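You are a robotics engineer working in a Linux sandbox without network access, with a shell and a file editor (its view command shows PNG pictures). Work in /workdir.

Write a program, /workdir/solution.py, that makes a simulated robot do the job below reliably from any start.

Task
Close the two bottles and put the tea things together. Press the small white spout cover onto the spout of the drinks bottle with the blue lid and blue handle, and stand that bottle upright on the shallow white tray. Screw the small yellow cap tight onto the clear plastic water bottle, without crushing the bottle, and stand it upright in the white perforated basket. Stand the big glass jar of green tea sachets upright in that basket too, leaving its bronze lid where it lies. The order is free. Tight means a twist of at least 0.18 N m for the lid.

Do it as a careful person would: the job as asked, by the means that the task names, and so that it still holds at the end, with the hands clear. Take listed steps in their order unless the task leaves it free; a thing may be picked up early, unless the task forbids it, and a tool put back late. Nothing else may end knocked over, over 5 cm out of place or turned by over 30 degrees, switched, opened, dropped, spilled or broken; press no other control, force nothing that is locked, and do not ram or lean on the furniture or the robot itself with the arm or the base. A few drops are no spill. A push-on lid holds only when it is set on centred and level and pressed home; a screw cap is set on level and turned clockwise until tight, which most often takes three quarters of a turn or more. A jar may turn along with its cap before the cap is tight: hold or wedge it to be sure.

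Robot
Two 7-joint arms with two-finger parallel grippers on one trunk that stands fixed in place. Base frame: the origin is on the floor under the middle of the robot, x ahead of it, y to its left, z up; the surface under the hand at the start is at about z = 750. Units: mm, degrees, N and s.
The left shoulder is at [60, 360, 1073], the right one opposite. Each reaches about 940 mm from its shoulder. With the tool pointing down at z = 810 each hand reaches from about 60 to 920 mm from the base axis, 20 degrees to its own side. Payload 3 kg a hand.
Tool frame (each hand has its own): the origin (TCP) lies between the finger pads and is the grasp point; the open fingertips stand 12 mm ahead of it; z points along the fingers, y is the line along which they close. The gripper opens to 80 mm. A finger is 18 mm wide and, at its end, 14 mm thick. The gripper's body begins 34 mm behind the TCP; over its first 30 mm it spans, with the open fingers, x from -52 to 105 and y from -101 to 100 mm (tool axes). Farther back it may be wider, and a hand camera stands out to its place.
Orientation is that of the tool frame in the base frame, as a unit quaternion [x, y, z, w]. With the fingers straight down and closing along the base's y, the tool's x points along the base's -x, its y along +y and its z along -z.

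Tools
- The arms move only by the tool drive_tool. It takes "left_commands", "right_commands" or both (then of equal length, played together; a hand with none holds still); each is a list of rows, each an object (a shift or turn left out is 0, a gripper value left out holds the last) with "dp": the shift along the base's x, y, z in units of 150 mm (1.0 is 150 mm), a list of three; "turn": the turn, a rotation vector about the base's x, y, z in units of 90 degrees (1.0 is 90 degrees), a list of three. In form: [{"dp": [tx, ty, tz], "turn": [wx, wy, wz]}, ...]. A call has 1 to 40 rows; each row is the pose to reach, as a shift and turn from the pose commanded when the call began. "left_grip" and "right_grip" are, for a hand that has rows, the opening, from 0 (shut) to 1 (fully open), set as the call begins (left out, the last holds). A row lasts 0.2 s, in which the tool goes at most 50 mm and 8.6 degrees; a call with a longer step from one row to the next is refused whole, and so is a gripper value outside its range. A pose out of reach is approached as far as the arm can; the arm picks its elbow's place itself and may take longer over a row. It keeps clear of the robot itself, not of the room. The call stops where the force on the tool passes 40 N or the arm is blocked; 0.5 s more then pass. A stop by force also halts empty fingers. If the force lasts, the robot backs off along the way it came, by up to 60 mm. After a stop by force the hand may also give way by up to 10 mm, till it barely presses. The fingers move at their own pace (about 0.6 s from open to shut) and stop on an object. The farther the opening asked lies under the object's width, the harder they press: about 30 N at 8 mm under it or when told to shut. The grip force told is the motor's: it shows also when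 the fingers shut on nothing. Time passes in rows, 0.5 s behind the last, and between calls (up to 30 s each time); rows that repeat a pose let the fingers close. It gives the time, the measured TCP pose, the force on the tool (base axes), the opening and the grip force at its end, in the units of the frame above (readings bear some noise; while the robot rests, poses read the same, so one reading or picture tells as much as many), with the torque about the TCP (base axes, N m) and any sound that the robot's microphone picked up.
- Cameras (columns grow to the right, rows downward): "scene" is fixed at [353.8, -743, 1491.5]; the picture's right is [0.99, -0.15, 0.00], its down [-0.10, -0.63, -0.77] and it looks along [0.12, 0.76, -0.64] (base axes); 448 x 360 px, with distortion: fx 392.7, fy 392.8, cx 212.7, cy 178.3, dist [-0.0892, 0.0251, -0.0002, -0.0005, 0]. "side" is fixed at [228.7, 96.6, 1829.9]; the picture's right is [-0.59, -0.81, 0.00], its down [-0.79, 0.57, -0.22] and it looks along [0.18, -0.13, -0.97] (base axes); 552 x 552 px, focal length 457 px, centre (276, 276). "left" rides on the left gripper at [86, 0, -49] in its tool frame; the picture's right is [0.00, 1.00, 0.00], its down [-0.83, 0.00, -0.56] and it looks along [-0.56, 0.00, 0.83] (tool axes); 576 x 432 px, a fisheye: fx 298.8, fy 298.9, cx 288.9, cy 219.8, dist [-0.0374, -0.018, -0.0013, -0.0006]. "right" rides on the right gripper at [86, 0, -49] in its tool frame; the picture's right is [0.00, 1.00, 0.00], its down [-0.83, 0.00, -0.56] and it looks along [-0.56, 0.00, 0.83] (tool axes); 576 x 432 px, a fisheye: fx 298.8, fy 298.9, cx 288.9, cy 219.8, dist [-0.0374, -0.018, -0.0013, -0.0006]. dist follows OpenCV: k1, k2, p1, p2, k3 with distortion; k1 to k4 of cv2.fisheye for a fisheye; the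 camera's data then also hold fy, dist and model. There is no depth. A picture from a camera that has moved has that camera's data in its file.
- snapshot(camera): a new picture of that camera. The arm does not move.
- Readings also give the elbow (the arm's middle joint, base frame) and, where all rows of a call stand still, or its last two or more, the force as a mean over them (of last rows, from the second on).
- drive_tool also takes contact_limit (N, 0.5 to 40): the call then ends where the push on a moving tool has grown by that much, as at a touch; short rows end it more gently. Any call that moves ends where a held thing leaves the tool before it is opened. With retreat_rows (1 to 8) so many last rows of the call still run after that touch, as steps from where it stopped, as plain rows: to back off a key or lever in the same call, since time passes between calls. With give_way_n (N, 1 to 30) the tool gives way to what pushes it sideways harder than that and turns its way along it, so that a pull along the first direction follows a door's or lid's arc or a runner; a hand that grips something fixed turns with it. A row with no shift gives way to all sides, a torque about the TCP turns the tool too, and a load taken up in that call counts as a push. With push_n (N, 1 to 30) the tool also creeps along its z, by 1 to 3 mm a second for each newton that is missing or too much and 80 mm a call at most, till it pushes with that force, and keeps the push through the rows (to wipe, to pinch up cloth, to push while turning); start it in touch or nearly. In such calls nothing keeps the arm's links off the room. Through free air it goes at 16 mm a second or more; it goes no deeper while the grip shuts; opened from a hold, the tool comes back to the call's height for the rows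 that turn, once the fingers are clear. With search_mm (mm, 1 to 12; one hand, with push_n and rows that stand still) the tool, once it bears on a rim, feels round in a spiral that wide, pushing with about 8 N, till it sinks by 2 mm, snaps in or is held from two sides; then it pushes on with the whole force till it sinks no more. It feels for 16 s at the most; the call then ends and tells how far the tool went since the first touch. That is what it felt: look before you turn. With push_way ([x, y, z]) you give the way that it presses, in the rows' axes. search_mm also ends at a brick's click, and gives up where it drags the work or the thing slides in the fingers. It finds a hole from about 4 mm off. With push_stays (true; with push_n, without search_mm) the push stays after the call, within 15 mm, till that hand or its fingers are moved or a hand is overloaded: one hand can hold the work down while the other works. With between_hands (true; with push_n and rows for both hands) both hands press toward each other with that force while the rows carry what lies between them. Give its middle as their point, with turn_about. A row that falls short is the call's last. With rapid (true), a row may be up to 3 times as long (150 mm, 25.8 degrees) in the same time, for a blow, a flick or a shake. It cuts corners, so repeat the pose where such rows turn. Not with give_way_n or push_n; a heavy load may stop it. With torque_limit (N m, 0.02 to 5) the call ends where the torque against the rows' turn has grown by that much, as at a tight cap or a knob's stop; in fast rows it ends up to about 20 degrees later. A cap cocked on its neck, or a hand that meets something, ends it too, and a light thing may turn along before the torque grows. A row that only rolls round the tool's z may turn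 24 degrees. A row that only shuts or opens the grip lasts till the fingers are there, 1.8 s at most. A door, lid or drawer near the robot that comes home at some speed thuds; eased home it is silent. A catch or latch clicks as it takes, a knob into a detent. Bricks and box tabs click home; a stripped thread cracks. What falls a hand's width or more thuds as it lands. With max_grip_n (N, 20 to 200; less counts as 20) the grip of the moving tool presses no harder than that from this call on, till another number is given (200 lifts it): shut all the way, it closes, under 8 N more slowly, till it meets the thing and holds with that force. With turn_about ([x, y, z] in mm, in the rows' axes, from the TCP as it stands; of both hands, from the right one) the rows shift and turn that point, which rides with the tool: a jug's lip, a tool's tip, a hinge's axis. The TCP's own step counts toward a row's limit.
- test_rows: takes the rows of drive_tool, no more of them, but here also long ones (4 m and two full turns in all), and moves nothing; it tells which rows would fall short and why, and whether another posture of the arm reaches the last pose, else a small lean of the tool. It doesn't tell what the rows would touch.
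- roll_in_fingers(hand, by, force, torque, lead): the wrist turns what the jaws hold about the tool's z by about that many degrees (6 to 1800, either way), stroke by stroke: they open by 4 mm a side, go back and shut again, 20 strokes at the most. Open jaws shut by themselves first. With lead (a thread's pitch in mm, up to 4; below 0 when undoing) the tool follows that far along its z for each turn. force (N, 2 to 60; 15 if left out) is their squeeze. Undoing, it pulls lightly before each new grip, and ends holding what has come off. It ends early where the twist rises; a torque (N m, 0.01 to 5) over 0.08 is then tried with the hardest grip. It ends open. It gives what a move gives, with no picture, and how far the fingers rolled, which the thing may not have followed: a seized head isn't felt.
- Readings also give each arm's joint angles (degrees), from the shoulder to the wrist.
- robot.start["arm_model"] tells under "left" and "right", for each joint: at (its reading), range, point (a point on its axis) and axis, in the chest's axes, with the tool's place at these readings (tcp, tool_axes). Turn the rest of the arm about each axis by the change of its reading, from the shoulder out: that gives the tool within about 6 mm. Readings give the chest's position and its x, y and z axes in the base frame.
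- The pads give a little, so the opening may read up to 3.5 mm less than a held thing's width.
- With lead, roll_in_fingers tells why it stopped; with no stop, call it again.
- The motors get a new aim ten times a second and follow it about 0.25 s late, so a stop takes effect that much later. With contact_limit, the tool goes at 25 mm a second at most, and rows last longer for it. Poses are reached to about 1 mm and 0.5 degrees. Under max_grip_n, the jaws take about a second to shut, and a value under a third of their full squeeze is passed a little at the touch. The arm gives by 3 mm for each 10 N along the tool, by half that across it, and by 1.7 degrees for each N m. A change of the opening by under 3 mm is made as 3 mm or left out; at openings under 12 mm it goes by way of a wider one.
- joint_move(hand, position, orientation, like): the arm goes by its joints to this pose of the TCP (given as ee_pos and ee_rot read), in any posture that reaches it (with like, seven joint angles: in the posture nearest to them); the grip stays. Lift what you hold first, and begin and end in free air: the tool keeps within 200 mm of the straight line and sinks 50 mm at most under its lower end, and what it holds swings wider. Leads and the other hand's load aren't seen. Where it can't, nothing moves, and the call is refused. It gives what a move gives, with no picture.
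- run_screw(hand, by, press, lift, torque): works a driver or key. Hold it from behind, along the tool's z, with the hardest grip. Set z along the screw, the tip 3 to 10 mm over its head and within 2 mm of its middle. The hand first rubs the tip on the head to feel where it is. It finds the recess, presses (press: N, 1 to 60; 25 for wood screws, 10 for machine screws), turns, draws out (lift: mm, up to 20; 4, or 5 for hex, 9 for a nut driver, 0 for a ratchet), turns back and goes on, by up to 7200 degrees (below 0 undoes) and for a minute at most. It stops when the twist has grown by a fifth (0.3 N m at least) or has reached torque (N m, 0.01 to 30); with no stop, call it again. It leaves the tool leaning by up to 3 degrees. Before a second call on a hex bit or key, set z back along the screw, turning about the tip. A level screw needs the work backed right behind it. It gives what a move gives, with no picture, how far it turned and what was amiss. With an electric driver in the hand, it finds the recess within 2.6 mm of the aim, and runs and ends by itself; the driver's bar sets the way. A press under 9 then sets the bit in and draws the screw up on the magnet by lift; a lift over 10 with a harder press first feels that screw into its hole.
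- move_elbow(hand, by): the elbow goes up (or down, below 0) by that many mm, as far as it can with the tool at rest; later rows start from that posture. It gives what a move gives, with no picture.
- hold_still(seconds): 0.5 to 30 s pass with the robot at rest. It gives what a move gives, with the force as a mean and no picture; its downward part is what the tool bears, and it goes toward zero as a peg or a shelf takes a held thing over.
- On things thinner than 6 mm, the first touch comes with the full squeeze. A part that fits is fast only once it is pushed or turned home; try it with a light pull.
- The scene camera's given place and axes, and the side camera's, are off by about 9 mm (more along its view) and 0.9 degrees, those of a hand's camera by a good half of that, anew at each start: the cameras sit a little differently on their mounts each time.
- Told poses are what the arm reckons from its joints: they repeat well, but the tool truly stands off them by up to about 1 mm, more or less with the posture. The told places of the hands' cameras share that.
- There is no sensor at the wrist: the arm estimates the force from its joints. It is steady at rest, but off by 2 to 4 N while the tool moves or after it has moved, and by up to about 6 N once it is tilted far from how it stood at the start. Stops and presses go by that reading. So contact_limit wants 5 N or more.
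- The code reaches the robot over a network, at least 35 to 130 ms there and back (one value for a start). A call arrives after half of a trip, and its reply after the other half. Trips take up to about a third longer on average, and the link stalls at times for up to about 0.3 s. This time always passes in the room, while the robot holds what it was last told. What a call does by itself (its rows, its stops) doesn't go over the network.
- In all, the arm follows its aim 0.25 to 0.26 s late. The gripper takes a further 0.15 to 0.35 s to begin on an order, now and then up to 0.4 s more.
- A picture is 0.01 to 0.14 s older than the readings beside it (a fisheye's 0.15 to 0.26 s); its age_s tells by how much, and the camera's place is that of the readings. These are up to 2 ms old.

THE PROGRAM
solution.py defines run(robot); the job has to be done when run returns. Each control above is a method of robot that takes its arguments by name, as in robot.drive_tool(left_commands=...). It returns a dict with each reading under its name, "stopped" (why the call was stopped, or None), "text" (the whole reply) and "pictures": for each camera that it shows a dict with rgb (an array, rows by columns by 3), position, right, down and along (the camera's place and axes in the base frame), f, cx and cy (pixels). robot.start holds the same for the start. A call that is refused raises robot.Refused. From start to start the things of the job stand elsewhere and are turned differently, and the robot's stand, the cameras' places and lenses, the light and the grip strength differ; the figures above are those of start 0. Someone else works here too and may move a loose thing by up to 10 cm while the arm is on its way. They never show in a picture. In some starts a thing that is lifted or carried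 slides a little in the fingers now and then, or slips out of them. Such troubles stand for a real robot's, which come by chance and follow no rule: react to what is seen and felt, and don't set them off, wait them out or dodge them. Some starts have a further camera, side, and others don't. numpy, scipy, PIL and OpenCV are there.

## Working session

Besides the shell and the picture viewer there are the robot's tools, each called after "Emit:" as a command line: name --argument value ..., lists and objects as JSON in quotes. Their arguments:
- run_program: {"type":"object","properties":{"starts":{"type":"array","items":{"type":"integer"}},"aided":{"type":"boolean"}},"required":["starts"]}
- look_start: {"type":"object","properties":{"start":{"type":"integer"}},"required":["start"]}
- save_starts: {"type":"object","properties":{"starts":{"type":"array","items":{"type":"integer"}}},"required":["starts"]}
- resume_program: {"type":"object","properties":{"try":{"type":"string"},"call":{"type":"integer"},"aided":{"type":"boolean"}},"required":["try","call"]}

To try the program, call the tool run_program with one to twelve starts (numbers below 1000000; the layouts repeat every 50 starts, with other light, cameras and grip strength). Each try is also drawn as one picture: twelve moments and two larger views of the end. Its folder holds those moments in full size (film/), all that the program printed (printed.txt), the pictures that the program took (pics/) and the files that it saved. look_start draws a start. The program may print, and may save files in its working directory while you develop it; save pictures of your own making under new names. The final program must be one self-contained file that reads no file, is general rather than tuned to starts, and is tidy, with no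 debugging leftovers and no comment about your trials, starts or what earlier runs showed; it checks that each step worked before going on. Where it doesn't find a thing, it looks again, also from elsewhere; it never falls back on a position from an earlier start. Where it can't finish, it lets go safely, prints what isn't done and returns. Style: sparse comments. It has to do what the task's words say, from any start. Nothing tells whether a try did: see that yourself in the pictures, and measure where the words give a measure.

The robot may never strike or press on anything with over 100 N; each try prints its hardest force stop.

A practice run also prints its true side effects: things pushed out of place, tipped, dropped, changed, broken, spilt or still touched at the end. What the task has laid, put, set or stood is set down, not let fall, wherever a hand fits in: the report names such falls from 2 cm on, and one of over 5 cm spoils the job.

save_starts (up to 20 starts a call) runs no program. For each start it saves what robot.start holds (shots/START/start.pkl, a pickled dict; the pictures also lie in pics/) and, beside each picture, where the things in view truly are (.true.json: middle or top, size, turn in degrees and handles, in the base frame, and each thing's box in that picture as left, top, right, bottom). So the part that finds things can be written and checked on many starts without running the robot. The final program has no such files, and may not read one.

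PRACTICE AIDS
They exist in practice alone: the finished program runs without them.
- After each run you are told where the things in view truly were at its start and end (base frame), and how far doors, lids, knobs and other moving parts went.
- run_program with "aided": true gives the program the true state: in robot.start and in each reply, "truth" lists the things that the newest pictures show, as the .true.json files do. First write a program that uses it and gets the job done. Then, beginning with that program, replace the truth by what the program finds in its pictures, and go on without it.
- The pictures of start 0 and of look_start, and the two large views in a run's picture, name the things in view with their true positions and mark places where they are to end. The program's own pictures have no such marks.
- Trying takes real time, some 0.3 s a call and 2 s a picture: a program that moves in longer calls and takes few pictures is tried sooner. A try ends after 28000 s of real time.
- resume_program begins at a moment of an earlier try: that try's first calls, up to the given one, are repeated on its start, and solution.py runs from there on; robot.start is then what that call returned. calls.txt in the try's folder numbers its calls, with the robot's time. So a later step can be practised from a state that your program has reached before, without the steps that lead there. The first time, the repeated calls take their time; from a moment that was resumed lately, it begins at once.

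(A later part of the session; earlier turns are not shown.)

```bash
cd /workdir && cat src/30_eyes.py; ls dev; cat dev/mk.sh; cat dev/prelude.py
```

```text
def near_arc(eye, half):
    return bearing(eye) + np.arange(-half, half + 1, 8.0)


def gapes(views, name, pose):
    """Whether the dark mouth of a cap or cover shows, with its waist at this pose."""
    dark = align(views, lambda eye: [(hoop(BORE[name], -WAIST[name]), DARKER)], pose, (1.5, 1.5, 0, 0, 0))[1]
    note('   hollow', float(dark))  #D
    return dark > 0.22


# The edges that each thing shows to an eye, in its own frame.
SHAPES = {
    "water": lambda eye: [(hoop(16.2, 199.3, near_arc(eye, 100), -1), YELLOWER),
                          (hoop(14.4, 201.8, near_arc(eye, 80)), BLUER), (hoop(12.2, 213.9), DRAWN)],
    "capped": lambda eye: [(drum(eye, 15.1, 198.3, 216.3), YELLOWER)],
    "jar": lambda eye: [(hoop(41.5, 177), DRAWN), (hoop(41, 201), DRAWN),
                        (drum(eye, 61.8, 10, 154, (False, True)), DRAWN)],
    "blue": lambda eye: [(drum(eye, 43.5, 132, 165.7), COOLER)],
    "spout": lambda eye: [(drum(eye, 5.9, 170, 192.3), WARMER), (hoop(3.2, 193.8), DARKER)],
    "covered": lambda eye: [(drum(eye, 11.6, LID_Z, LID_Z + 31), WARMER)],
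    "cap": lambda eye: [(drum(eye, 15.2, 0.5, 12.8), YELLOWER)],
    "cover": lambda eye: [(drum(eye, 11.6, 0.7, 31.4), COOLER)],
    "basket": lambda eye: [(border(287, 199, 80), WHITER)],
    "tray": lambda eye: [(border(170, 110, 21), WHITER)],
}
# The least support by which a shape counts as seen: (in one near view, in several far ones).
LEAST = {"water": (0.18, 0.09), "capped": (0.25, 0.18), "jar": (0.15, 0.11), "blue": (0.18, 0.22),
         "spout": (0.18, 1), "covered": (0.13, 1), "cap": (0.25, 0.25), "cover": (0.17, 0.19),
         "basket": (0.2, 0.3), "tray": (0.2, 0.22)}
SURE = 1.6
# Things on their sides: (their edges, the least support, where along the axis their colour shows).
LYING = {
    "water": (lambda eye: SHAPES["capped"](eye) + [(drum(eye, 31, 20, 140, (False, False)), DRAWN)], 0.22, 210),
    "blue": (lambda eye: SHAPES["blue"](eye) + [(drum(eye, 41, 10, 130, (False, False)), DRAWN)], 0.2, 150),
    "cap": (SHAPES["cap"], 0.25, 6.5),
    "cover": (SHAPES["cover"], 0.19, 15.5),
}
# The edges of a cap or cover that show between the fingers.
IN_HAND = {
    "cap": lambda eye: [(hoop(15.3, 1, near_arc(eye, 72), -1), YELLOWER),
                        (hoop(15, 13.4, near_arc(-eye, 56), 1), YELLOWER)],
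    "cover": lambda eye: [(hoop(11.6, 1, near_arc(eye, 72), -1), DRAWN), (hoop(11.6, 31.7, near_arc(-eye, 56), 1), DRAWN),
                          (drum(eye, 11.6, 0, 12, (False, False)), DRAWN)],
}


def yellow(colours):
    return ramp(-colours @ COOL, 0.3, 0.6)


def yellow_line(colours):
    cool = colours @ COOL
    return np.clip((cv2.GaussianBlur(cool, (0, 0), 2.5) - cool) / 0.2, -0.6, 0.6)


def grey(colours):
    return ramp(colours @ COOL, 0.05, 0.25)


def white(colours):
    return ramp(colours @ COOL, 0.1, 0.22) * ramp(colours @ LIGHT, -0.3, 0.1)


def blue(colours):
    return ramp(colours @ COOL, 0.33, 0.55)


def green(colours):
    return ramp(colours[..., 1] - np.maximum(colours[..., 0], colours[..., 2]), 0.05, 0.15)


def wooden(colours):
    cool, light, greenish = (colours @ measure for measure in (COOL, LIGHT, GREEN))
    return ramp(cool, 0.22, 0.14) * ramp(cool, -0.36, -0.26) * ramp(light, -0.9, -0.6) * ramp(greenish, -0.08, -0.05)


# Patches of colour that give a thing away: (height, colour, length, width, rounding, width of the surround).
PATCHES = {
    "basket": [(80, grey, 287, 199, 25, 20)],
    "tray": [(21, white, 170, 110, 15, 15)],
    "jar": [(80, green, 100, 100, 50, 50)],
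    "blue": [(160, blue, 84, 84, 42, 25)],
    "water": [(200, yellow_line, 34, 34, 17, 5), (130, grey, 62, 62, 31, 20)],
    "cap": [(8, yellow, 30, 30, 15, 15)],
    "cover": [(22, grey, 22, 22, 11, 15)],
}
LYING_PATCHES = {
    "water": [(35, yellow, 26, 26, 13, 15)],
    "blue": [(55, blue, 64, 64, 32, 32)],
    "cap": [(15, yellow, 24, 24, 12, 15)],
    "cover": [(14, grey, 26, 26, 13, 15)],
}


def candidates(chart, views, patches, allowed):
    """The places and headings where the patches of colour stand out, the best first."""
    yaws = np.arange(0, 180, 6) if patches[0][2] != patches[0][3] else np.zeros(1)
    scores = np.zeros((len(yaws), *allowed.shape), np.float32)
    for z, colour, length, width, rounding, surround in patches:
        picture = chart.blend(views, TABLE + z, colour)
        reach = int((np.hypot(length, width) / 2 + surround) / chart.step)
        cells = mesh(*[np.arange(-reach, reach + 1) * chart.step] * 2).reshape(2 * reach + 1, -1, 2)
        for score, yaw in zip(scores, yaws):
            out = Solids([0, 0, yaw, length / 2 - rounding, width / 2 - rounding, rounding, 0, 0]).plan_distance(cells)
            inner, outer = (out < 0) & (out > -surround), (out > 0) & (out < surround)
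            score += cv2.filter2D(picture, -1, (inner / inner.sum() - outer / outer.sum())[..., 0])
    best = np.where(allowed, scores.max(0), -1)
    while True:
        cell = np.unravel_index(best.argmax(), best.shape)
        yield make_pose(chart.xy[cell], TABLE, yaws[scores[:, cell[0], cell[1]].argmax()])
        best[np.linalg.norm(chart.xy - chart.xy[cell], axis=-1) < 30] = -1


def rising_edge(profile, places, reach=12):
    return places[reach:][np.convolve(profile, np.repeat([1, -1], reach), "valid").argmax()]


def handle_heading(views, pose):
    angles = np.arange(0, 360, 3.0)
    points = at_height(pose[:2] + np.array([52, 60, 68])[:, None, None] * heading(angles), pose[2] + 145)
    blues = sum(blue(colours) * seen for colours, seen in (view.sample(view.project(points)) for view in views))
    apart = np.abs(wrap(angles - angles[:, None]))
    return angles[((13 * (apart < 7) - 5 * (apart < 20)) @ blues.sum(0)).argmax()]


# Where the left hand looks from, in rounds: (x from the table's near edge, y, z, heading, lean).
TOURS = [
    [(320, 180, 1130, 0, 0), (380, 160, 1100, -60, 0), (320, 120, 1100, -150, -10)],
    [(320, 40, 1100, 50, 0), (190, 200, 1080, -90, 0)],
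    [(200, 60, 1050, 0, -15), (450, 60, 1050, 0, 10), (300, 60, 1050, -120, 0), (200, 260, 1050, -30, -15)],
]


class Eyes:
    """Finds the table and the things on it with the hands' cameras."""

    def __init__(self, rig):
        self.rig, self.world, self.things = rig, rig.world, rig.world.things
        self.cameras = {h: Camera(rig.robot.start["pictures"][h], rig.pose(h)[:3]) for h in HANDS}
        self.chart = Chart(2.5)
        self.table = self.view = None
        self.mapped = False

    def snap(self, hand):
        picture = self.rig.robot.snapshot(camera=hand)["pictures"][hand]
        return View(picture, self.cameras[hand], self.rig.pose(hand), self.rig.gap(hand))

    def tour(self, stops):
        rig, views = self.rig, []
        for hand in HANDS:
            for x, y, z, az, lean in stops:
                with suppress(Setback):
                    xy = (65 + x + 0.7 * self.world.corner[0], y * SIDE[hand])
                    rig.travel(hand, make_pose(xy, z, az * SIDE[hand], lean), 80)
                    Rec.tag = 'survey'  #D
                    views.append(self.snap(hand))
            rig.park(hand)
        return views

    def find_table(self, views):
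        """Learn the wood's colour and where the table's near left corner is."""
        x, y = np.moveaxis(self.chart.xy, -1, 0)
        near, left = (340, 445) if self.world.corner is None else self.world.corner
        region = (np.abs(x - near - 310) < 250) & (np.abs(y - left + 445) < 300)
        for camera in self.cameras.values():
            laid = [self.chart.lay(view, TABLE) for view in views if view.camera is camera]
            camera.wood = camera.wood + np.median(np.concatenate([c[region & (seen > 0)] for c, seen in laid]), 0)
        wood = self.chart.blend(views, TABLE, wooden)
        near = rising_edge(wood[:160, np.abs(y[0]) < 350].mean(1), x[:, 0])
        left = rising_edge(wood[np.abs(x[:, 0] - near - 130) < 110].mean(0)[:-150:-1], y[0, ::-1])
        self.world.corner = np.array([near, left])
        clutter = Solids([row for row in self.world.clutter() if row[6] <= TABLE])
        self.table = (x > near + 8) & (y < left - 8) & (clutter.plan_distance(self.chart.xy).min(-1) > -10)
        self.table &= x < near + 780

    def fit(self, views, name, pose, span):
        """The thing as the views show it near the pose, and its support as a multiple of the least."""
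        near = len(views) == 1

        def best(shape, around, reach):
            found, score = align(views, SHAPES[shape], around, (reach, reach, 0, 5 * (name in BOXES), 0))
            return found, score / LEAST[shape][0 if near else 1]

        pose = make_pose(pose[:2], TABLE if name in BOXES else self.world.floor(pose[:2]), pose[3])
        found, score = best(name, pose, span * {"jar": 2, "blue": 1.2}.get(name, 1))
        known, grip = self.things.get(name), np.zeros(2)
        stayed = known and known.tilt != 90 and np.linalg.norm(found[:2] - known.xy) < 10
        closed, tilt = known and known.closed, known.tilt if stayed else 0
        if name == "water":
            capped, sure = best("capped", pose, span)
            note('   water/capped', score, sure)  #D
            closed = sure > score if near else closed
            if closed:
                found, score = capped, sure
        elif name == "blue" and near:
            (bare, sure), (covered, surer) = (best(shape, found, 11) for shape in ("spout", "covered"))
            note('   blue/spout/covered', score, sure, surer)  #D
            closed = surer > sure
            grip, score = (covered if closed else bare)[:2] - found[:2], min(score, max(sure, surer))
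            askew = wrap(bearing(grip) - bearing(SPOUT) - found[3])
            found[3] += askew * (abs(askew) > 35)
        elif name == "blue" and stayed and known.grip.any():
            found[3], grip = known.yaw, known.grip
        elif name == "blue":
            found[3] = handle_heading(views, found)
            grip = turned(SPOUT, found[3])
        elif name in BORE and near:
            tilt = 180 * gapes(views, name, found + (0, 0, WAIST[name], 0, 180))
        return Thing(name, found[:2], found[3], found[2], grip, closed, tilt), score

    def fit_lying(self, views, name, xy, span):
        """The same for a thing on its side whose colour shows near xy."""
        edges, least, patch = LYING[name]
        shape, known = lowered(edges, WAIST[name]), self.things.get(name)
        foot, shifts = self.world.floor(xy), mesh(*[np.linspace(-span, span, 7)] * 2)
        guesses = []
        for yaw in np.arange(0, 360, 10):
            poses = Thing(name, xy + shifts + (WAIST[name] - patch) * heading(yaw), yaw, foot, tilt=90).pose()
            scores = support(views, shape, poses, span / 3)
            guesses.append((scores.max(), poses[scores.argmax()]))
        guesses.sort(key=lambda guess: -guess[0])
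        found, score = max((align(views, shape, pose, (5, 5, 0, 10, 0)) for _, pose in guesses[:3]), key=lambda f: f[1])
        if known and name in BORE:
            found[3] = known.yaw + wrap(found[3] - known.yaw, 180)
            facing = unit(views[0].frame()[0] - found[:3])[:2] @ heading(found[3])
            note('   facing', float(facing))  #D
            if len(views) == 1 and abs(facing) > 0.35:
                found[3] += 180 * (facing > 0)
                found[3] += 180 * (not gapes(views, name, found))
        return Thing(name, found[:2], found[3], foot, closed=known and known.closed, tilt=90), score / least

    def refit(self, views, name, span):
        """The thing near where it was last seen; a cap or cover may have rolled over."""
        known = self.things[name]
        options = [] if known.tilt == 90 and name in PARTS else [self.fit(views, name, known.pose(), span)]
        if known.tilt == 90 or (name in BORE and options[0][1] < SURE):
            xy = known.xy + (LYING[name][2] - WAIST[name]) * heading(known.yaw)
            options.append(self.fit_lying(views, name, xy, span))
        return max(options, key=lambda option: option[1])

    def find(self, views, name):
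        """Update the thing from where it was last seen or from anywhere on the table; False if it isn't seen."""
        options = []
        if name in self.things:
            thing, score = self.refit(views, name, 8)
            options.append((thing, 1.2 * score))
        for pose in islice(candidates(self.chart, views, PATCHES[name], self.table), 6):
            if all(score < SURE for _, score in options):
                options.append(self.fit(views, name, pose, 10))
        if name in LYING and all(score < SURE for _, score in options):
            options += [self.fit_lying(views, name, pose[:2], 15)
                        for pose in islice(candidates(self.chart, views, LYING_PATCHES[name], self.table), 3)]
        thing, score = max(options, key=lambda option: option[1])
        chk(thing, score, np.array([o[1] for o in options]))  #D
        if score > 1:
            self.things[name] = thing
        return score > 1

    def find_litter(self, views):
        """Whatever else covers the wood is kept clear of as a low box; returns the cells that it covers."""
        for view in views:
            for thing in self.things.values():
                view.hide(thing.hulls())
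        covered = self.chart.blend(views, TABLE + 10, lambda colours: 1 - wooden(colours)) > 0.5
        covered = cv2.morphologyEx(np.uint8(covered & self.table), cv2.MORPH_OPEN, np.ones((9, 9)))
        count, labels = cv2.connectedComponents(covered)
        boxes = (cv2.minAreaRect(np.float32(self.chart.xy[labels == k])) for k in range(1, count))
        self.world.litter = [(*middle, yaw, max(length / 2 - 15, 0), max(width / 2 - 15, 0), 17, 0, TABLE + 55)
                             for middle, (length, width), yaw in boxes]
        note('litter', np.array(self.world.litter).reshape(-1, 8)[:, :5].round().astype(int).tolist())  #D
        return cv2.dilate(covered, np.ones((5, 5))) > 0

    def learn_room(self):
        """Find the table and set up the cameras; returns the views taken for it."""
        views = []
        for hand in HANDS:
            drawn_back = np.r_[440, self.rig.pose(hand)[1:]]
            self.rig.move(hand, [drawn_back, make_pose((400, 230 * SIDE[hand]), 1150, 0, -20)], 80)
            Rec.tag = 'first'  #D
            views.append(self.snap(hand))
        self.find_table(views)
        for hand in HANDS:
            self.rig.park(hand)
        views += self.tour(TOURS[0] + TOURS[1])
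        calibrate(views)
        self.find_table(views)
        note('corner', self.world.corner, [c.mount for c in self.cameras.values()])  #D
        return views

    def survey(self, names):
        """Look the table over, from more and more places until all is found; returns what wasn't."""
        views, missing = [], list(names)
        for stops in TOURS[1:] if self.table is None else TOURS:
            views += self.learn_room() if self.table is None else self.tour(stops)
            missing = [name for name in missing if not self.find(views, name)]
            if not missing:
                break
        if not self.mapped:
            covered = self.find_litter(views)
            if not missing:
                self.mapped, self.table = True, self.table & ~covered
        return missing

    def look(self, hand, name):
        """Measure the thing from where the hand stands."""
        Rec.tag = 'look_' + name  #D
        self.view = self.snap(hand)
        thing, score = self.refit([self.view], name, 12)
        chk(thing, score)  #D
        if score < 1:
            raise Setback(f"the {name} isn't where it was")
        self.things[name] = thing
        return thing

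    def confirm(self, hand, box):
        """Make sure, looking past what stands on or hangs over it, that the box is still in its place."""
        Rec.tag = 'over_' + box  #D
        view, shape = self.snap(hand), SHAPES[box]
        view.hide(hull for name, thing in self.things.items() if name not in BOXES for hull in thing.hulls())
        pose, score = align([view], shape, self.things[box].pose(), (5, 5, 0, 2, 0))
        lines = (pose[:2] + np.arange(-110, 111, 2)[:, None] * heading(pose[3] + a) for a in (0, 90))
        elsewhere = max(support([view], shape, make_pose(line, *pose[2:])).max() for line in lines)
        rim = pose[:3] + shape(None)[0][0][0] @ own_axes(pose).T
        seen = view.sample(view.project(rim)[None])[1].sum()
        note('  confirm', box, float(score), float(elsewhere), seen, pose - self.things[box].pose())  #D
        if score < 0.33 * (seen - 6) / (seen + 8) or elsewhere > max(1.1 * score, 0.25):
            raise Setback(f"the {box} isn't where it was")

    def slide(self, name, depth):
        """How far the held cap or cover has slid from its place in the fingers, by the last look."""
        pose = self.view.pose
        usual = pose + np.r_[1.4 * heading(pose[3]), -depth - 0.8, 0, 0]
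        found, score = align([self.view], IN_HAND[name], usual, (8, 0, 8, 0, 0), True)
        shift = (found - usual)[:3]
        note('  slide', name, shift, float(score), 'true', true_thing(name) and np.r_[true_thing(name).xy, true_thing(name).foot + depth] - pose[:3], Rec.truth.get(NAMES[name], {}).get('tilt'))  #D
        return shift * (score > 0.17 and np.linalg.norm(shift) > 2.0)
base.py
c1.py
c2.py
c3.py
c4.py
c5.py
c6.py
cal.py
data.py
e1.py
e10.py
e11.py
e12.py
e13.py
e14.py
e15.py
e16.py
e17.py
e2.py
e3.py
e4.py
e5.py
e6.py
e7.py
e8.py
e9.py
empty.py
kin.py
l1.py
l2.py
l3.py
l4.py
l5.py
l6.py
l7.py
l8.py
l9.py
lg.sh
looks.py
meas.py
mk.sh
mm.sh
mock.py
mont.py
off.py
p1.py
p2.py
p3.py
p4.py
p5.py
p6.py
plan0.py
prelude.py
r1.py
r2.py
r3.py
r4.py
r5.py
rep.py
setup0.py
shapes.py
show.py
sub.py
summ.py
t1.py
t2.py
t3.py
t4.py
teyes.py
undef.py
v1.py
v2.py
v3.py
v4.py
vis0.py
#!/bin/bash
cd /workdir; cat src/*.py dev/prelude.py $1 > solution.py; python3 -c "import ast;ast.parse(open('solution.py').read())"


import pickle as _pk, time as _time, builtins as _b, traceback as _tb
np.set_printoptions(precision=1, suppress=True, linewidth=200)
_LOG = None
def note(*a):
    global _LOG
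    if _LOG is None: _LOG = open('log.txt', 'w')
    _b.print(f'[{Rec.n}|{Rec.t:.0f}]', *[round(x, 2) if isinstance(x, float) else x for x in a], file=_LOG, flush=True)
WATCH = ['water bottle', 'big glass jar', 'blue bottle lid', 'lid', 'white spout cover', 'white plastic basket', 'shallow white tray', 'pink phone', 'game controller', 'bronze jar lid']
class Rec:
    job = None; n = 0; t = 0; truth = {}; k = 0; tag = ''
    def __init__(s, r):
        s.r = r; s.start = r.start; s.Refused = r.Refused; s.last = r.start; s.eat(r.start)
    def eat(s, r):
        if 'left_ee_pos' in r: s.last = r; Rec.t = r['t']
        for x in r.get('truth') or []:
            o = Rec.truth.get(x['name']); Rec.truth[x['name']] = x
            if o and 'centre' in o and 'centre' in x and 'sachet' not in x['name'] and x['name'] in WATCH:
                d = np.linalg.norm(np.subtract(o['centre'], x['centre']))
                near = min(np.linalg.norm(np.subtract(s.last[h + '_ee_pos'], x['centre'])[:2]) + 99 * (s.last[h + '_grasp_force'] < 8) for h in HANDS)
                if (d > 4 and near > 60) or abs(o.get('tilt', 0) - x.get('tilt', 0)) > 2:
                    note('MOVED', x['name'], o['centre'], '->', x['centre'], 'yaw', o['yaw'], x['yaw'], 'tilt', x.get('tilt'), 'L', s.last['left_ee_pos'], 'R', s.last['right_ee_pos'])
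        if r.get('text') and 'heard' in r['text']: note('HEARD', [l for l in r['text'].splitlines() if 'heard' in l])
        if r.get('stopped') and 'as much as was asked' not in r['stopped']: note('STOP', r['stopped'][:200])
    def __getattr__(s, name):
        f = getattr(s.r, name)
        def g(**kw):
            r = f(**kw)
            if name != 'test_rows': Rec.n += 1
            s.eat(r)
            if name == 'snapshot':
                c = kw['camera']; d = dict(r['pictures'][c]); d.pop('rgb')
                d.update(cam=c, truth=r.get('truth'), n=Rec.n, tag=Rec.tag, state={k: v for k, v in s.last.items() if k.startswith(('left_', 'right_'))})
                d['png'] = cv2.imencode('.png', r['pictures'][c]['rgb'][..., ::-1])[1]
                d['job'] = dump_job(Rec.job)
                _pk.dump(d, open(f'v{Rec.n:03d}_{c}_{Rec.tag}.pkl', 'wb')); Rec.tag = ''
            return r
        return g
def st(rig, h, tag=''):
    L = rig.state
    note(tag, h, rig.pose(h), 'F', L[h+'_wrist_force'], 'M', L[h+'_moment'], 'gap', L[h+'_finger_gap'], 'gf', L[h+'_grasp_force'], 'q', np.round(L[h+'_joint angles']).astype(int), (L.get('stopped') or '')[:70])
NAMES = {'water': 'water bottle', 'jar': 'big glass jar', 'blue': 'blue drinks bottle', 'cap': 'lid', 'cover': 'white spout cover', 'basket': 'white basket', 'tray': 'shallow white tray'}
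def tr(*names):
    for n in names:
        t = Rec.truth.get(NAMES.get(n, n))
        if t: note('    T', n, t.get('centre', t.get('top')), 'yaw', t['yaw'], 'tilt', t.get('tilt'), t.get('foot_top_z'))
def true_thing(n, T=None):
    t = (T or Rec.truth).get(NAMES[n])
    if not t: return None
    xy = np.array(t.get('centre', t.get('top'))[:2]); foot = t.get('foot_top_z', [750])[0]
    if n == 'blue':
        return Thing(n, xy - 21 * heading(t['yaw']), t['yaw'], foot, turned([2.7, -7.3], t['yaw']))
    return Thing(n, xy, t['yaw'], foot, tilt=round(t.get('tilt', 0) / 90) * 90)
def chk(t, score, *more):
    u = true_thing(t.name)
    err = '' if u is None else (t.xy + t.grip - u.xy - u.grip, round(wrap(t.yaw - u.yaw, 180 if t.name in BOXES else 360), 1) if t.name in ('blue', 'tray', 'basket') else '')
    note('  see', t.name, t.xy, 'closed' * bool(t.closed), f'TILT {t.tilt} yaw {t.yaw:.0f}' * bool(t.tilt), 'score', float(score), *more, *err)
def dump_job(j):
    if j is None: return None
    return dict(things={k: dict(vars(t)) for k, t in j.things.items()}, corner=j.world.corner, litter=j.world.litter, done=set(j.done), load=dict(j.load),
                cams={h: dict(vars(c)) for h, c in j.eyes.cameras.items()}, table=None if j.eyes.table is None else np.packbits(j.eyes.table), angles=dict(j.rig.angles))
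def load_job(j, d):
    for k, t in d['things'].items(): j.things[k] = Thing(k, t['xy']); vars(j.things[k]).update(t)
    j.world.corner, j.world.litter, j.done, j.load = d['corner'], d['litter'], d['done'], d['load']; j.rig.angles.update(d['angles'])
    for h, c in d['cams'].items(): vars(j.eyes.cameras[h]).update(c)
    sh = j.eyes.chart.xy.shape[:2]; j.eyes.mapped = True; j.eyes.table = np.unpackbits(d['table'])[:sh[0] * sh[1]].reshape(sh) > 0
```

```bash
cd /workdir && ls runs/030_start116 | head -30; grep -n -v "water/capped\|blue/spout\|hollow" runs/030_start116/log.txt | cut -c1-220 | sed -n 1,140p
```

```text
calls.txt
film
film.png
log.txt
pics
printed.txt
solution.py
v002_left_first.pkl
v004_right_first.pkl
v008_left_survey.pkl
v010_left_survey.pkl
v012_left_survey.pkl
v015_left_survey.pkl
v017_left_survey.pkl
v020_right_survey.pkl
v022_right_survey.pkl
v024_right_survey.pkl
v027_right_survey.pkl
v029_right_survey.pkl
v032_left_look_water.pkl
v042_right_look_cap.pkl
v044_right_look_cap.pkl
v049_right_look_water.pkl
v051_right_look_water.pkl
v056_right_look_water.pkl
v058_right_look_water.pkl
v069_right_look_water.pkl
v073_left_survey.pkl
v075_left_survey.pkl
v077_left_survey.pkl
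1:[30|63] corner [300.  392.5] [array([ 2.6,  7.2, 11.7, -0.1,  0.2,  0.2]), array([ 0.2, -2.7, -6.2, -0.1, -0.1, -0.3])]
2:[30|63]   see basket [ 407.3 -147.6]   score 1.87 [1.9] [ 0.3 -0.6] 0.4
3:[30|63]   see tray [417.7 216.8]   score 2.32 [2.3] [-0.3 -0.2] 0.1
4:[30|63]   see jar [757.8 -88.9]   score 1.58 [1.6 1.6 1.4 1.6 1.5 1.6] [2.8 0.1] 
6:[30|63]   see water [807.3  29.7]   score 3.05 [3.] [ 0.3 -0.3] 
7:[30|63]   see blue [ 740.9 -278.7]   score 2.2 [2.2] [-0.7  0.5] 2.0
8:[30|63]   see cap [630.2  99.8]   score 2.35 [2.4] [ 0.2 -0.2] 
9:[30|63]   see cover [590.2 -10.2]   score 2.02 [2.] [ 0.2 -0.2] 
10:[30|63] litter [[651, -442, 90, 25, 59], [686, 253, 4, 64, 26], [872, -250, 90, 30, 35]]
11:[30|63] STEP screw the cap tight onto the water bottle
12:[30|63] transfer water left [-30.  10.   0.] [-30.  10.   0.] [807.3  29.7] [ 573.  -157.5]
14:[32|87]   see water [806.6  29.7]   score 2.46 [-0.4 -0.3] 
15:[37|102] set down water True [ 0.5 -0.6  1.5  0.1 -0.2] 25.9
16:[40|110] station [ 572.  -157.3] left -80.0 45
18:[42|117]   see cap [630.5 100. ]   score 2.16 [0.5 0. ] 
20:[44|118]   see cap [630.3 100.2]   score 2.17 [0.3 0.2] 
22:[49|126]   see water [ 573.9 -156. ]   score 2.29 [0.9 1. ] 
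24:[51|132]   see water [ 573.5 -156.2]   score 2.32 [0.5 0.8] 
25:[54|139] hold left [ 573.  -153.6  882.2  -79.9   79.9] F [-0.1, 2.6, -0.6] M [0.17, -0.05, -0.05] gap 60.5 gf 18.1 q [  54   41  -19  107  133   64 -147] 
27:[56|140]   see water [ 574.2 -156.2]   score 2.45 [1.2 0.8] 
28:[56|140]   slide cap [0.1 0.1 0. ] 0.49 true [-0.1 -0.6  0. ] 0
30:[58|141]   see water [ 574.8 -155.4]   score 1.94 [1.8 1.6] 
31:[58|141]   slide cap [ 0.3  0.3 -0.1] 0.47 true [-0.8 -0.9 -0.1] 0
32:[60|145] seat cap -0.3 [ 0.  0. -0.]
33:[62|174] STOP the twist at the wrist rose to the torque asked for
34:[62|174] rolled 252.0 the twist at the wrist rose to the torque asked for 
35:[62|174]     T cap [574.0, -156.0, 960.0] yaw 4.0 tilt 0 [954.0, 967.0]
36:[62|174]     T water [574.0, -156.0, 857.0] yaw -155.0 tilt 0 [750.0, 963.0]
37:[64|178] twist 0.38 0.36 [ 574.1 -155.8  966.8   13.3   -0.2] 30.8
39:[69|185]   see water [ 574.1 -156. ] closed  score 1.82 [0.1 0. ] 
40:[69|185]     T cap [574.0, -156.0, 960.0] yaw 3.0 tilt 0 [954.0, 967.0]
41:[69|185]     T water [574.0, -156.0, 856.0] yaw -155.0 tilt 0 [750.0, 963.0]
42:[80|214] unwind [-10.   -1.9  34.2 111.6   1.1  70.   23.7] 0.84
43:[90|235]   see basket [ 407.2 -148.3]   score 2.27 [2.3] [ 0.2 -1.3] 0.3
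44:[90|235]   see tray [417.8 216.3]   score 2.96 [3.] [-0.2 -0.7] 0.3
45:[90|235]   see jar [753.8 -89.8]   score 2.23 [2.2] [-1.2 -0.8] 
47:[90|235]   see water [ 574.3 -156.1] closed  score 3.6 [3.6] [ 0.3 -0.1] 
48:[90|235]   see blue [ 740.5 -278.7]   score 2.75 [2.7] [-1.1  0.5] 2.0
49:[90|235]   see cover [590.  -10.2]   score 2.09 [2.1] [ 0.  -0.2] 
50:[90|235] STEP stand the jar in the basket
51:[90|235] transfer jar right [30.  0.  1.] [30.  0.  1.] [753.8 -89.8] [ 410.1 -103.4]
52:[92|243]   see jar [758.1 -87.7]   score 1.43 [3.1 1.3] 
53:[96|256] MOVED big glass jar [759.0, -87.0, 850.0] -> [397.0, -106.0, 812.0] yaw -85.0 -168.0 tilt 86 L [259.7, 529.9, 1149.4] R [390.7, -69.9, 1065.8]
54:[96|256] STOP stopped in row 32 (right hand): the held thing left the tool; the commanded pose is now the measured one
55:[96|256] LOST right [ 390.7  -69.9 1065.8   29.9    0.1] F [2.0, 0.0, 0.1] M [0.02, 0.42, 0.19] gap 0.0 gf 30.2 q [-10 -27  47 138  22  63  -6] stopped in row 32 (right hand): the held thing left the tool; the comm
56:[97|256]     T jar [390.0, -106.0, 812.0] yaw -167.0 tilt 86 [719.0, 904.0]
57:[99|259] SETBACK the jar didn't arrive: stopped in row 32 (right hand): the held thing left the tool; the commanded pose is now the measured one ~~~~~~~~~~^^^^^^^^^^^^^^^^^^^
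58:[116|299]   see basket [400.3 -81.7]   score 1.94 [1.2 1.9] [ 0.3 -0.7] 0.1
59:[116|299]   see tray [418.1 216.1]   score 2.93 [2.9] [ 0.1 -0.9] 0.5
60:[116|299]   see jar [438.3 -81.2]   score 0.96 [0.8 1.  1.  0.8 0.6 0.9 0.6] [46.3 24.8] 
62:[116|299]   see water [ 574.2 -156. ] closed  score 3.53 [3.5] [0.2 0. ] 
63:[116|299]   see blue [ 740.7 -278.8]   score 2.76 [2.8] [-0.9  0.4] 2.0
64:[116|299]   see cover [590.3 -10.3]   score 2.18 [2.2] [ 0.3 -0.3] 
65:[122|316] unwind [-18.4  -2.3  42.6 111.6   1.4  70.1  23.3] 1.29
66:[129|336]   see jar [438.6 -80.3]   score 0.84 [0.7 0.8 0.8 0.8 0.6 0.7 0.5] [46.6 25.7] 
67:[145|381]   see jar [420.9 -84.9]   score 0.66 [0.7 0.6 0.6 0.6 0.4 0.6 0.5] [28.9 21.1] 
68:[145|381] STEP stand the jar in the basket
69:[145|381] transfer jar left [-30.   0.  -1.] [-30.   0.  -1.] [ 409.9 -104.2] [ 402.7 -126.6]
70:[147|388]   see jar [399.6 -87.8]   score 0.64 [ 7.6 18.2] 
71:[147|388] SETBACK the jar isn't where it was thing = self.eyes.look(hand, name)
72:[157|412] unwind [ -1.1  -1.9  25.5 111.8   0.8  69.9  23.8] 0.79
73:[168|438] unwind [-16.2  -2.1  40.2 111.7   1.6  70.   23.3] 1.23
74:[170|444]   see basket [400.3 -82.2]   score 2.32 [2.3] [ 0.3 -1.2] 0.1
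75:[170|444]   see tray [418.  216.3]   score 3.01 [3.] [-0.  -0.7] -0.2
76:[170|444]   see jar [ 455.6 -110. ]   score 0.89 [0.8 0.8 0.8 0.6 0.9 0.7 0.5] [63.6 -4. ] 
78:[170|444]   see water [ 574.4 -156.2] closed  score 3.65 [3.6] [ 0.4 -0.2] 
79:[170|444]   see blue [ 740.5 -278.9]   score 2.76 [2.8] [-1.1  0.4] 2.0
80:[170|444]   see cover [590.2 -10.4]   score 2.14 [2.1] [ 0.2 -0.4] 
81:[176|460] unwind [-17.1  -2.2  41.2 111.7   1.5  69.8  23.9] 1.12
82:[183|478]   see jar [437.8 -54.7]   score 0.88 [0.7 0.8 0.9 0.8 0.6 0.8 0.5] [45.8 51.3] 
83:[199|521]   see jar [419.1 -89.4]   score 0.62 [0.6 0.6 0.6 0.5 0.6 0.6 0.5] [27.1 16.6] 
84:[199|521] STEP stand the water bottle in the basket
85:[199|521] transfer water left [-135.   40.    0.] [-90.  40.   0.] [ 574.4 -156.2] [396.5 -13.3]
87:[201|529]   see water [ 575.  -155.1] closed  score 1.99 [1.  0.9] 
88:[206|542]   confirm basket 0.35 0.35 15.0 [-0.5 -3.2  0.   0.4  0. ]
89:[207|543] STOP stopped in row 6 (left hand): the force on the tool passed its limit at 48 N (the readings are from after the stop); the commanded pose is now the measured one
90:[208|545] set down water True [  4.9   2.6 101.2   0.3   0.4] 31.3
91:[209|546] set down water True [  4.9   2.2 101.3   0.4   0.4] 31.3
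92:[212|558] set down water False [ 0.3 -0.2 -6.6 -0.  -0.1] 31.3
93:[213|560] MOVED lid [575.0, -156.0, 961.0] -> [573.0, -161.0, 960.0] yaw 0.0 0.0 tilt 0 L [574.4, -155.8, 956.4] R [259.9, -529.7, 1150.5]
94:[214|562] SETBACK something is in the way under the water ~~~~~~~~~~~~~^^^^^^^^^^^^^^^^^^^^^^^^^^^^^^^^^^^^^^^^^^^^^^
95:[224|584] unwind [-16.6  -2.2  40.8 111.7   1.4  70.   23. ] 1.29
96:[235|610] unwind [ -6.1  -1.8  30.5 111.5   0.8  70.4  24.1] 0.65
97:[237|615]   see basket [400.4 -81.9]   score 2.28 [2.3] [ 0.4 -0.9] 0.2
98:[237|615]   see tray [417.8 216.1]   score 2.94 [2.9] [-0.2 -0.9] 0.7
99:[237|615]   see jar [438.  -82.8]   score 0.91 [0.7 0.9 0.9 0.6 0.6 0.9 0.9] [46.  23.2] 
101:[237|615]   see water [ 573.5 -161.1] closed  score 3.58 [3.6] [ 0.5 -0.1] 
102:[237|615]   see blue [ 740.9 -278.8]   score 2.69 [2.7] [-0.7  0.4] 2.0
103:[237|615]   see cover [590.2 -10.3]   score 2.16 [2.2] [ 0.2 -0.3] 
104:[247|643]   see jar [437.  -84.1]   score 0.87 [0.7 0.9 0.9 0.9 0.6 0.5 0.7] [45.  21.9] 
105:[263|687]   see jar [423.1 -92.9]   score 0.63 [0.6 0.5 0.5 0.6 0.4 0.6 0.5] [31.1 13.1] 
106:[263|687] STEP stand the water bottle in the basket
107:[263|687] transfer water left [-135.   40.    0.] [-90.  40.   0.] [ 573.5 -161.1] [396.5 -13.1]
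109:[265|694]   see water [ 574.3 -159.6] closed  score 1.99 [1.3 1.4] 
110:[270|707]   confirm basket 0.36 0.36 14.0 [-0.1 -4.7  0.  -0.2  0. ]
111:[271|709] STOP stopped in row 6 (left hand): the force on the tool passed its limit at 46 N (the readings are from after the stop); the commanded pose is now the measured one
112:[272|710] set down water True [  4.2   3.1 108.3   0.2   0.6] 30.8
113:[273|711] set down water True [  4.1   3.  108.3   0.2   0.6] 30.8
114:[276|723] set down water True [-0.2 -0.1  0.3 -0.1  0.1] 30.8
115:[278|726] SETBACK something is in the way under the water ~~~~~~~~~~~~~^^^^^^^^^^^^^^^^^^^^^^^^^^^^^^^^^^^^^^^^^^^^^^
116:[288|749] unwind [-15.8  -2.3  39.9 111.9   1.6  69.8  23.4] 1.43
117:[299|776] unwind [-17.7  -2.2  41.8 111.7   1.6  69.8  23.1] 1.03
118:[301|781]   see basket [400.6 -81.8]   score 2.31 [2.3] [ 0.6 -0.8] 0.3
119:[301|781]   see tray [418.  216.3]   score 3.01 [3.] [-0.  -0.7] -0.0
120:[301|781]   see jar [ 455.5 -110.6]   score 0.86 [0.7 0.8 0.8 0.6 0.9 0.8 0.6] [63.5 -4.6] 
122:[301|781]   see water [ 571.7 -160. ] closed  score 3.66 [3.7] [0.7 0. ] 
123:[301|781]   see blue [ 740.6 -278.4]   score 2.75 [2.7] [-1.   0.8] 2.0
124:[301|781]   see cover [590.3 -10.4]   score 2.19 [2.2] [ 0.3 -0.4] 
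125:[311|809]   see jar [437.2 -84.1]   score 0.89 [0.7 0.7 0.8 0.9 0.6 0.5 0.8] [45.2 21.9] 
126:[327|856]   see jar [443.6 -82.3]   score 0.63 [0.6 0.5 0.6 0.6 0.5 0.5 0.6] [51.6 23.7] 
127:[327|856] STEP stand the drinks bottle on the tray
128:[327|856] transfer blue right [30.  0.  0.] [30.  0.  0.] [ 740.6 -278.4] [418.  216.3]
130:[329|862]   see blue [ 740.6 -278.9]   score 2.64 [-0.8 -1.1] 2.0
131:[335|879]   confirm tray 0.47 0.47 24.0 [ 1.2 -1.4  0.   0.9  0. ]
132:[337|884] set down blue True [ 0.2  0.5  0.1 -0.2 -0.1] 10.5
133:[349|911] unwind [-14.7  -1.8  38.9 111.3   1.4  70.4  23.5] 1.45
134:[359|932]   see basket [400.3 -82. ]   score 2.32 [2.3] [ 0.3 -1. ] 0.4
135:[359|932]   see tray [418.6 215.9]   score 2.18 [2.2] [ 0.6 -1.1] -0.3
136:[359|932]   see jar [ 454.7 -119.1]   score 0.96 [0.7 0.8 0.8 0.6 0.8 0.6 1. ] [ 61.7 -13.1] 
138:[359|932]   see water [ 571.7 -160. ] closed  score 3.63 [3.6] [0.7 0. ] 
139:[359|932]   see blue [418.8 216.3]   score 1.55 [ 1.6  1.3  1.2 -0.3  0.7  0.  -0.5  0.4  0.2  0.9] [ 0.3 -1.3] 1.5
140:[359|932]   see cover [589.9 -10.3]   score 2.09 [2.1] [-0.1 -0.3] 
141:[369|963]   see jar [436.9 -82.7]   score 0.86 [0.5 0.9 0.9 0.5 0.8 0.8 0.5] [43.9 23.3] 
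142:[385|1008]   see jar [422.4 -91.6]   score 0.65 [0.6 0.5 0.5 0.6 0.4 0.5 0.6] [29.4 14.4] 
143:[385|1008] STEP press the cover onto the spout
144:[385|1008] transfer cover left [ 30. -20.   0.] [ 30. -20.   0.] [589.9 -10.3] [635.   17.5]
146:[387|1017]   see cover [590.7  -9.7]   score 2.55 [0.7 0.3] 
148:[389|1018]   see cover [590.3  -9.9]   score 2.52 [0.3 0.1] 
149:[393|1027] set down cover True [ 0.7 -0.1 -0.9 -0.2  0.2] 22.7
150:[396|1036] cover left (np.float64(0.5094250367642875), array([-30.,   0.,   0.]))
152:[398|1042]   see cover [634.7  17.1]   score 2.55 [-0.3  0.1] 
154:[400|1044]   see cover [634.9  16.8]   score 2.33 [-0.1 -0.2] 
156:[407|1055]   see blue [416.4 216.5]   score 2.64 [-1.6 -1.1] 1.5
157:[407|1055]   slide cover [-0.5  0.3  0.4] 0.46 true [-0.4  0.1 -0.2] 1
159:[409|1056]   see blue [415.1 215.5]   score 1.92 [-2.5 -1.5] 1.5
160:[409|1056]   slide cover [-0.6  0.4  0.2] 0.46 true [ 0.3 -0.2 -0.4] 0
161:[414|1064] seat cover 0.1 [-0.  0.  0.]
163:[417|1068]   see blue [415.7 216.5] closed  score 2.82 [-1.1 -1.2] 2.5
164:[420|1073] touch [416.6 222.4 968.  -30.    0. ] left [417.  222.1 968.  -30.   -0.1] F [-0.4, 1.6, 2.3] M [-0.18, -0.06, 0.2] gap 0.0 gf 26.8 q [-18 -25  41 155  23  46 -26] stopped in row 9 (left hand): the force o
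165:[420|1073]     T cover [417.0, 223.0, 940.0] yaw -91.0 tilt 0 [925.0, 956.0]
```

```bash
cd /workdir && cat dev/lg.sh; cat dev/sub.py; grep -l "LOST" runs/02[1-9]*/log.txt runs/030*/log.txt | while read f; do echo "== $f"; grep -A2 "LOST" $f | cut -c1-200; grep -B1 "LOST" $f | grep STOP | cut -c1-200; done
```

```text
#!/bin/bash
# usage: lg.sh RUN [pattern]
for d in /workdir/runs/$1_start*; do echo "== $(basename $d)"; grep -E "${2:-MOVED|STOP|SETBACK|LOST|missing|skipped|searched|rolled|set down|HEARD}" $d/log.txt | grep -v "STOP the twist" | cut -c1-${3:-190}; done
def sub(f,a,b):
    f='/workdir/src/'+{'g':'10_geom.py','r':'20_rig.py','v':'25_view.py','o':'27_outline.py','c':'28_calib.py','e':'30_eyes.py','j':'40_job.py'}[f]
    s=open(f).read(); assert s.count(a)==1,(f,a,s.count(a)); open(f,'w').write(s.replace(a,b))
== runs/021_start19/log.txt
[156|421] LOST right [566.2 -72.6 957.9  30.1   0. ] F [-0.1, -0.9, -1.0] M [0.15, -0.04, -0.04] gap 0.0 gf 16.1 q [-19  21  51 118 -21  50  14] stopped in row 13 (right hand): the held thing left the
[157|421] MOVED blue bottle lid [586.0, -180.0, 924.0] -> [592.0, -197.0, 922.0] yaw -112.0 -113.0 tilt 20 L [260.6, 529.2, 1149.5] R [566.2, -72.6, 957.9]
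[157|421]     T blue [574.0, -185.0, 833.0] yaw -113.0 tilt 20 [732.0, 935.0]
[156|421] STOP stopped in row 13 (right hand): the held thing left the tool; the commanded pose is now the measured one
== runs/026_start62/log.txt
[288|736] LOST left [711.5 -96.2 954.9 -29.8  30.3] F [0.7, -0.9, 1.4] M [0.11, 0.09, 0.03] gap 0.0 gf 18.0 q [  3  48  40  85 -55  32  37] stopped in row 8 (left hand): the held thing left the tool; 
[289|736]     T blue [719.0, -123.0, 831.0] yaw 124.0 tilt 0 [750.0, 912.0]
[291|739] SETBACK the blue didn't arrive: stopped in row 8 (left hand): the held thing left the tool; the commanded pose is now the measured one ~~~~~~~~~~^^^^^^^^^^^^^^^^^^^
[288|736] STOP stopped in row 8 (left hand): the held thing left the tool; the commanded pose is now the measured one
== runs/028_start55/log.txt
[197|463] LOST right [619.1  19.6 787.3 -11.7  20.6] F [-2.0, -2.8, -1.1] M [0.23, -0.27, 0.1] gap 0.0 gf 24.0 q [ 31  42   4 104 -44  25  83] stopped in row 22 (right hand): the held thing left the t
[198|463]     T cover [629.0, 16.0, 761.0] yaw 77.0 tilt 90 [745.0, 778.0]
[200|467] SETBACK the cover didn't arrive: stopped in row 22 (right hand): the held thing left the tool; the commanded pose is now the measured one ~~~~~~~~~~^^^^^^^^^^^^^^^^^^^
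--
[305|700] LOST left [449.2 346.4 977.9 -30.   -0. ] F [-0.4, 1.2, 0.1] M [-0.11, -0.13, 0.04] gap 0.0 gf 23.5 q [-29 -23  32 154  17  47 -40] stopped in row 5 (left hand): the held thing left the tool
[306|700]     T water [451.0, 364.0, 858.0] yaw -165.0 tilt 4 [749.0, 966.0]
[307|703] MOVED water bottle [451.0, 364.0, 858.0] -> [448.0, 371.0, 856.0] yaw -165.0 -165.0 tilt 0 L [449.2, 346.4, 978.0] R [259.9, -529.3, 1150.2]
[197|463] STOP stopped in row 22 (right hand): the held thing left the tool; the commanded pose is now the measured one
[305|700] STOP stopped in row 5 (left hand): the held thing left the tool; the commanded pose is now the measured one
== runs/028_start64/log.txt
[152|362] LOST right [ 813.6  -93.6 1040.8   -0.    19.8] F [-0.1, -0.7, 0.7] M [0.08, -0.05, 0.02] gap 0.0 gf 29.8 q [ -6  46  42  70 -43  59  40] stopped in row 29 (right hand): the held thing left 
[153|362] MOVED big glass jar [790.0, -103.0, 851.0] -> [783.0, -100.0, 853.0] yaw -77.0 -77.0 tilt 4 L [260.0, 530.0, 1150.1] R [813.6, -93.6, 1040.8]
[153|362]     T jar [783.0, -100.0, 853.0] yaw -77.0 tilt 4 [748.0, 959.0]
[152|362] STOP stopped in row 29 (right hand): the held thing left the tool; the commanded pose is now the measured one
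== runs/029_start106/log.txt
[98|243] LOST right [ 597.6 -197.9 1018.6    5.     0.1] F [-1.5, -0.2, 0.5] M [-0.13, -0.09, -0.15] gap 0.0 gf 19.6 q [-28   8  45 120  -6  55  16] stopped in row 20 (right hand): the held thing left
[99|243] MOVED blue bottle lid [670.0, -282.0, 921.0] -> [679.0, -283.0, 922.0] yaw 21.0 22.0 tilt 3 L [259.8, 530.0, 1149.5] R [597.6, -197.9, 1018.6]
[99|243] MOVED big glass jar [598.0, -213.0, 854.0] -> [605.0, -213.0, 851.0] yaw -54.0 -54.0 tilt 1 L [259.8, 530.0, 1149.5] R [597.6, -197.9, 1018.6]
[98|243] STOP stopped in row 20 (right hand): the held thing left the tool; the commanded pose is now the measured one
== runs/029_start109/log.txt
[198|508] LOST left [700.   41.  794.1 -60.2  -9.9] F [0.7, 0.5, 0.6] M [-0.2, 0.19, 0.15] gap 0.0 gf 25.0 q [ 14  57  19  73 -24  63 -20] stopped in row 8 (left hand): the held thing left the tool; t
[199|508]     T cover [672.0, 27.0, 765.0] yaw -88.0 tilt 0 [750.0, 781.0]
[200|510] MOVED white spout cover [672.0, 27.0, 765.0] -> [657.0, 20.0, 765.0] yaw -88.0 -87.0 tilt 0 L [700.1, 41.4, 794.2] R [260.0, -530.2, 1148.9]
[198|508] STOP stopped in row 8 (left hand): the held thing left the tool; the commanded pose is now the measured one
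== runs/029_start64/log.txt
[36|87] LOST left [871.8 154.7 975.9 -30.4  30.3] F [0.1, 0.8, -0.2] M [0.18, 0.14, -0.1] gap 0.0 gf 33.3 q [ 10  46   5  73  10  32 -25] stopped in row 5 (left hand): the held thing left the tool; th
[37|87]     T water [907.0, 156.0, 857.0] yaw 20.0 tilt 0 [750.0, 963.0]
[39|90] SETBACK the water didn't arrive: stopped in row 5 (left hand): the held thing left the tool; the commanded pose is now the measured one ~~~~~~~~~~^^^^^^^^^^^^^^^^^^^
--
[176|416] LOST right [ 695.6 -173.8  959.6   30.3    0.4] F [0.5, -0.1, 0.1] M [0.18, -0.11, -0.01] gap 0.0 gf 33.4 q [  7  26  10 100  -6  54 -10] stopped in row 9 (right hand): the held thing left t
[177|416] MOVED blue bottle lid [753.0, -200.0, 923.0] -> [744.0, -201.0, 923.0] yaw -60.0 -60.0 tilt 5 L [260.6, 530.0, 1150.4] R [695.6, -173.8, 959.6]
[177|416]     T blue [747.0, -212.0, 832.0] yaw -60.0 tilt 5 [745.0, 920.0]
[36|87] STOP stopped in row 5 (left hand): the held thing left the tool; the commanded pose is now the measured one
[176|416] STOP stopped in row 9 (right hand): the held thing left the tool; the commanded pose is now the measured one
== runs/030_start116/log.txt
[96|256] LOST right [ 390.7  -69.9 1065.8   29.9    0.1] F [2.0, 0.0, 0.1] M [0.02, 0.42, 0.19] gap 0.0 gf 30.2 q [-10 -27  47 138  22  63  -6] stopped in row 32 (right hand): the held thing left the 
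[97|256]     T jar [390.0, -106.0, 812.0] yaw -167.0 tilt 86 [719.0, 904.0]
[99|259] SETBACK the jar didn't arrive: stopped in row 32 (right hand): the held thing left the tool; the commanded pose is now the measured one ~~~~~~~~~~^^^^^^^^^^^^^^^^^^^
[96|256] STOP stopped in row 32 (right hand): the held thing left the tool; the commanded pose is now the measured one
```

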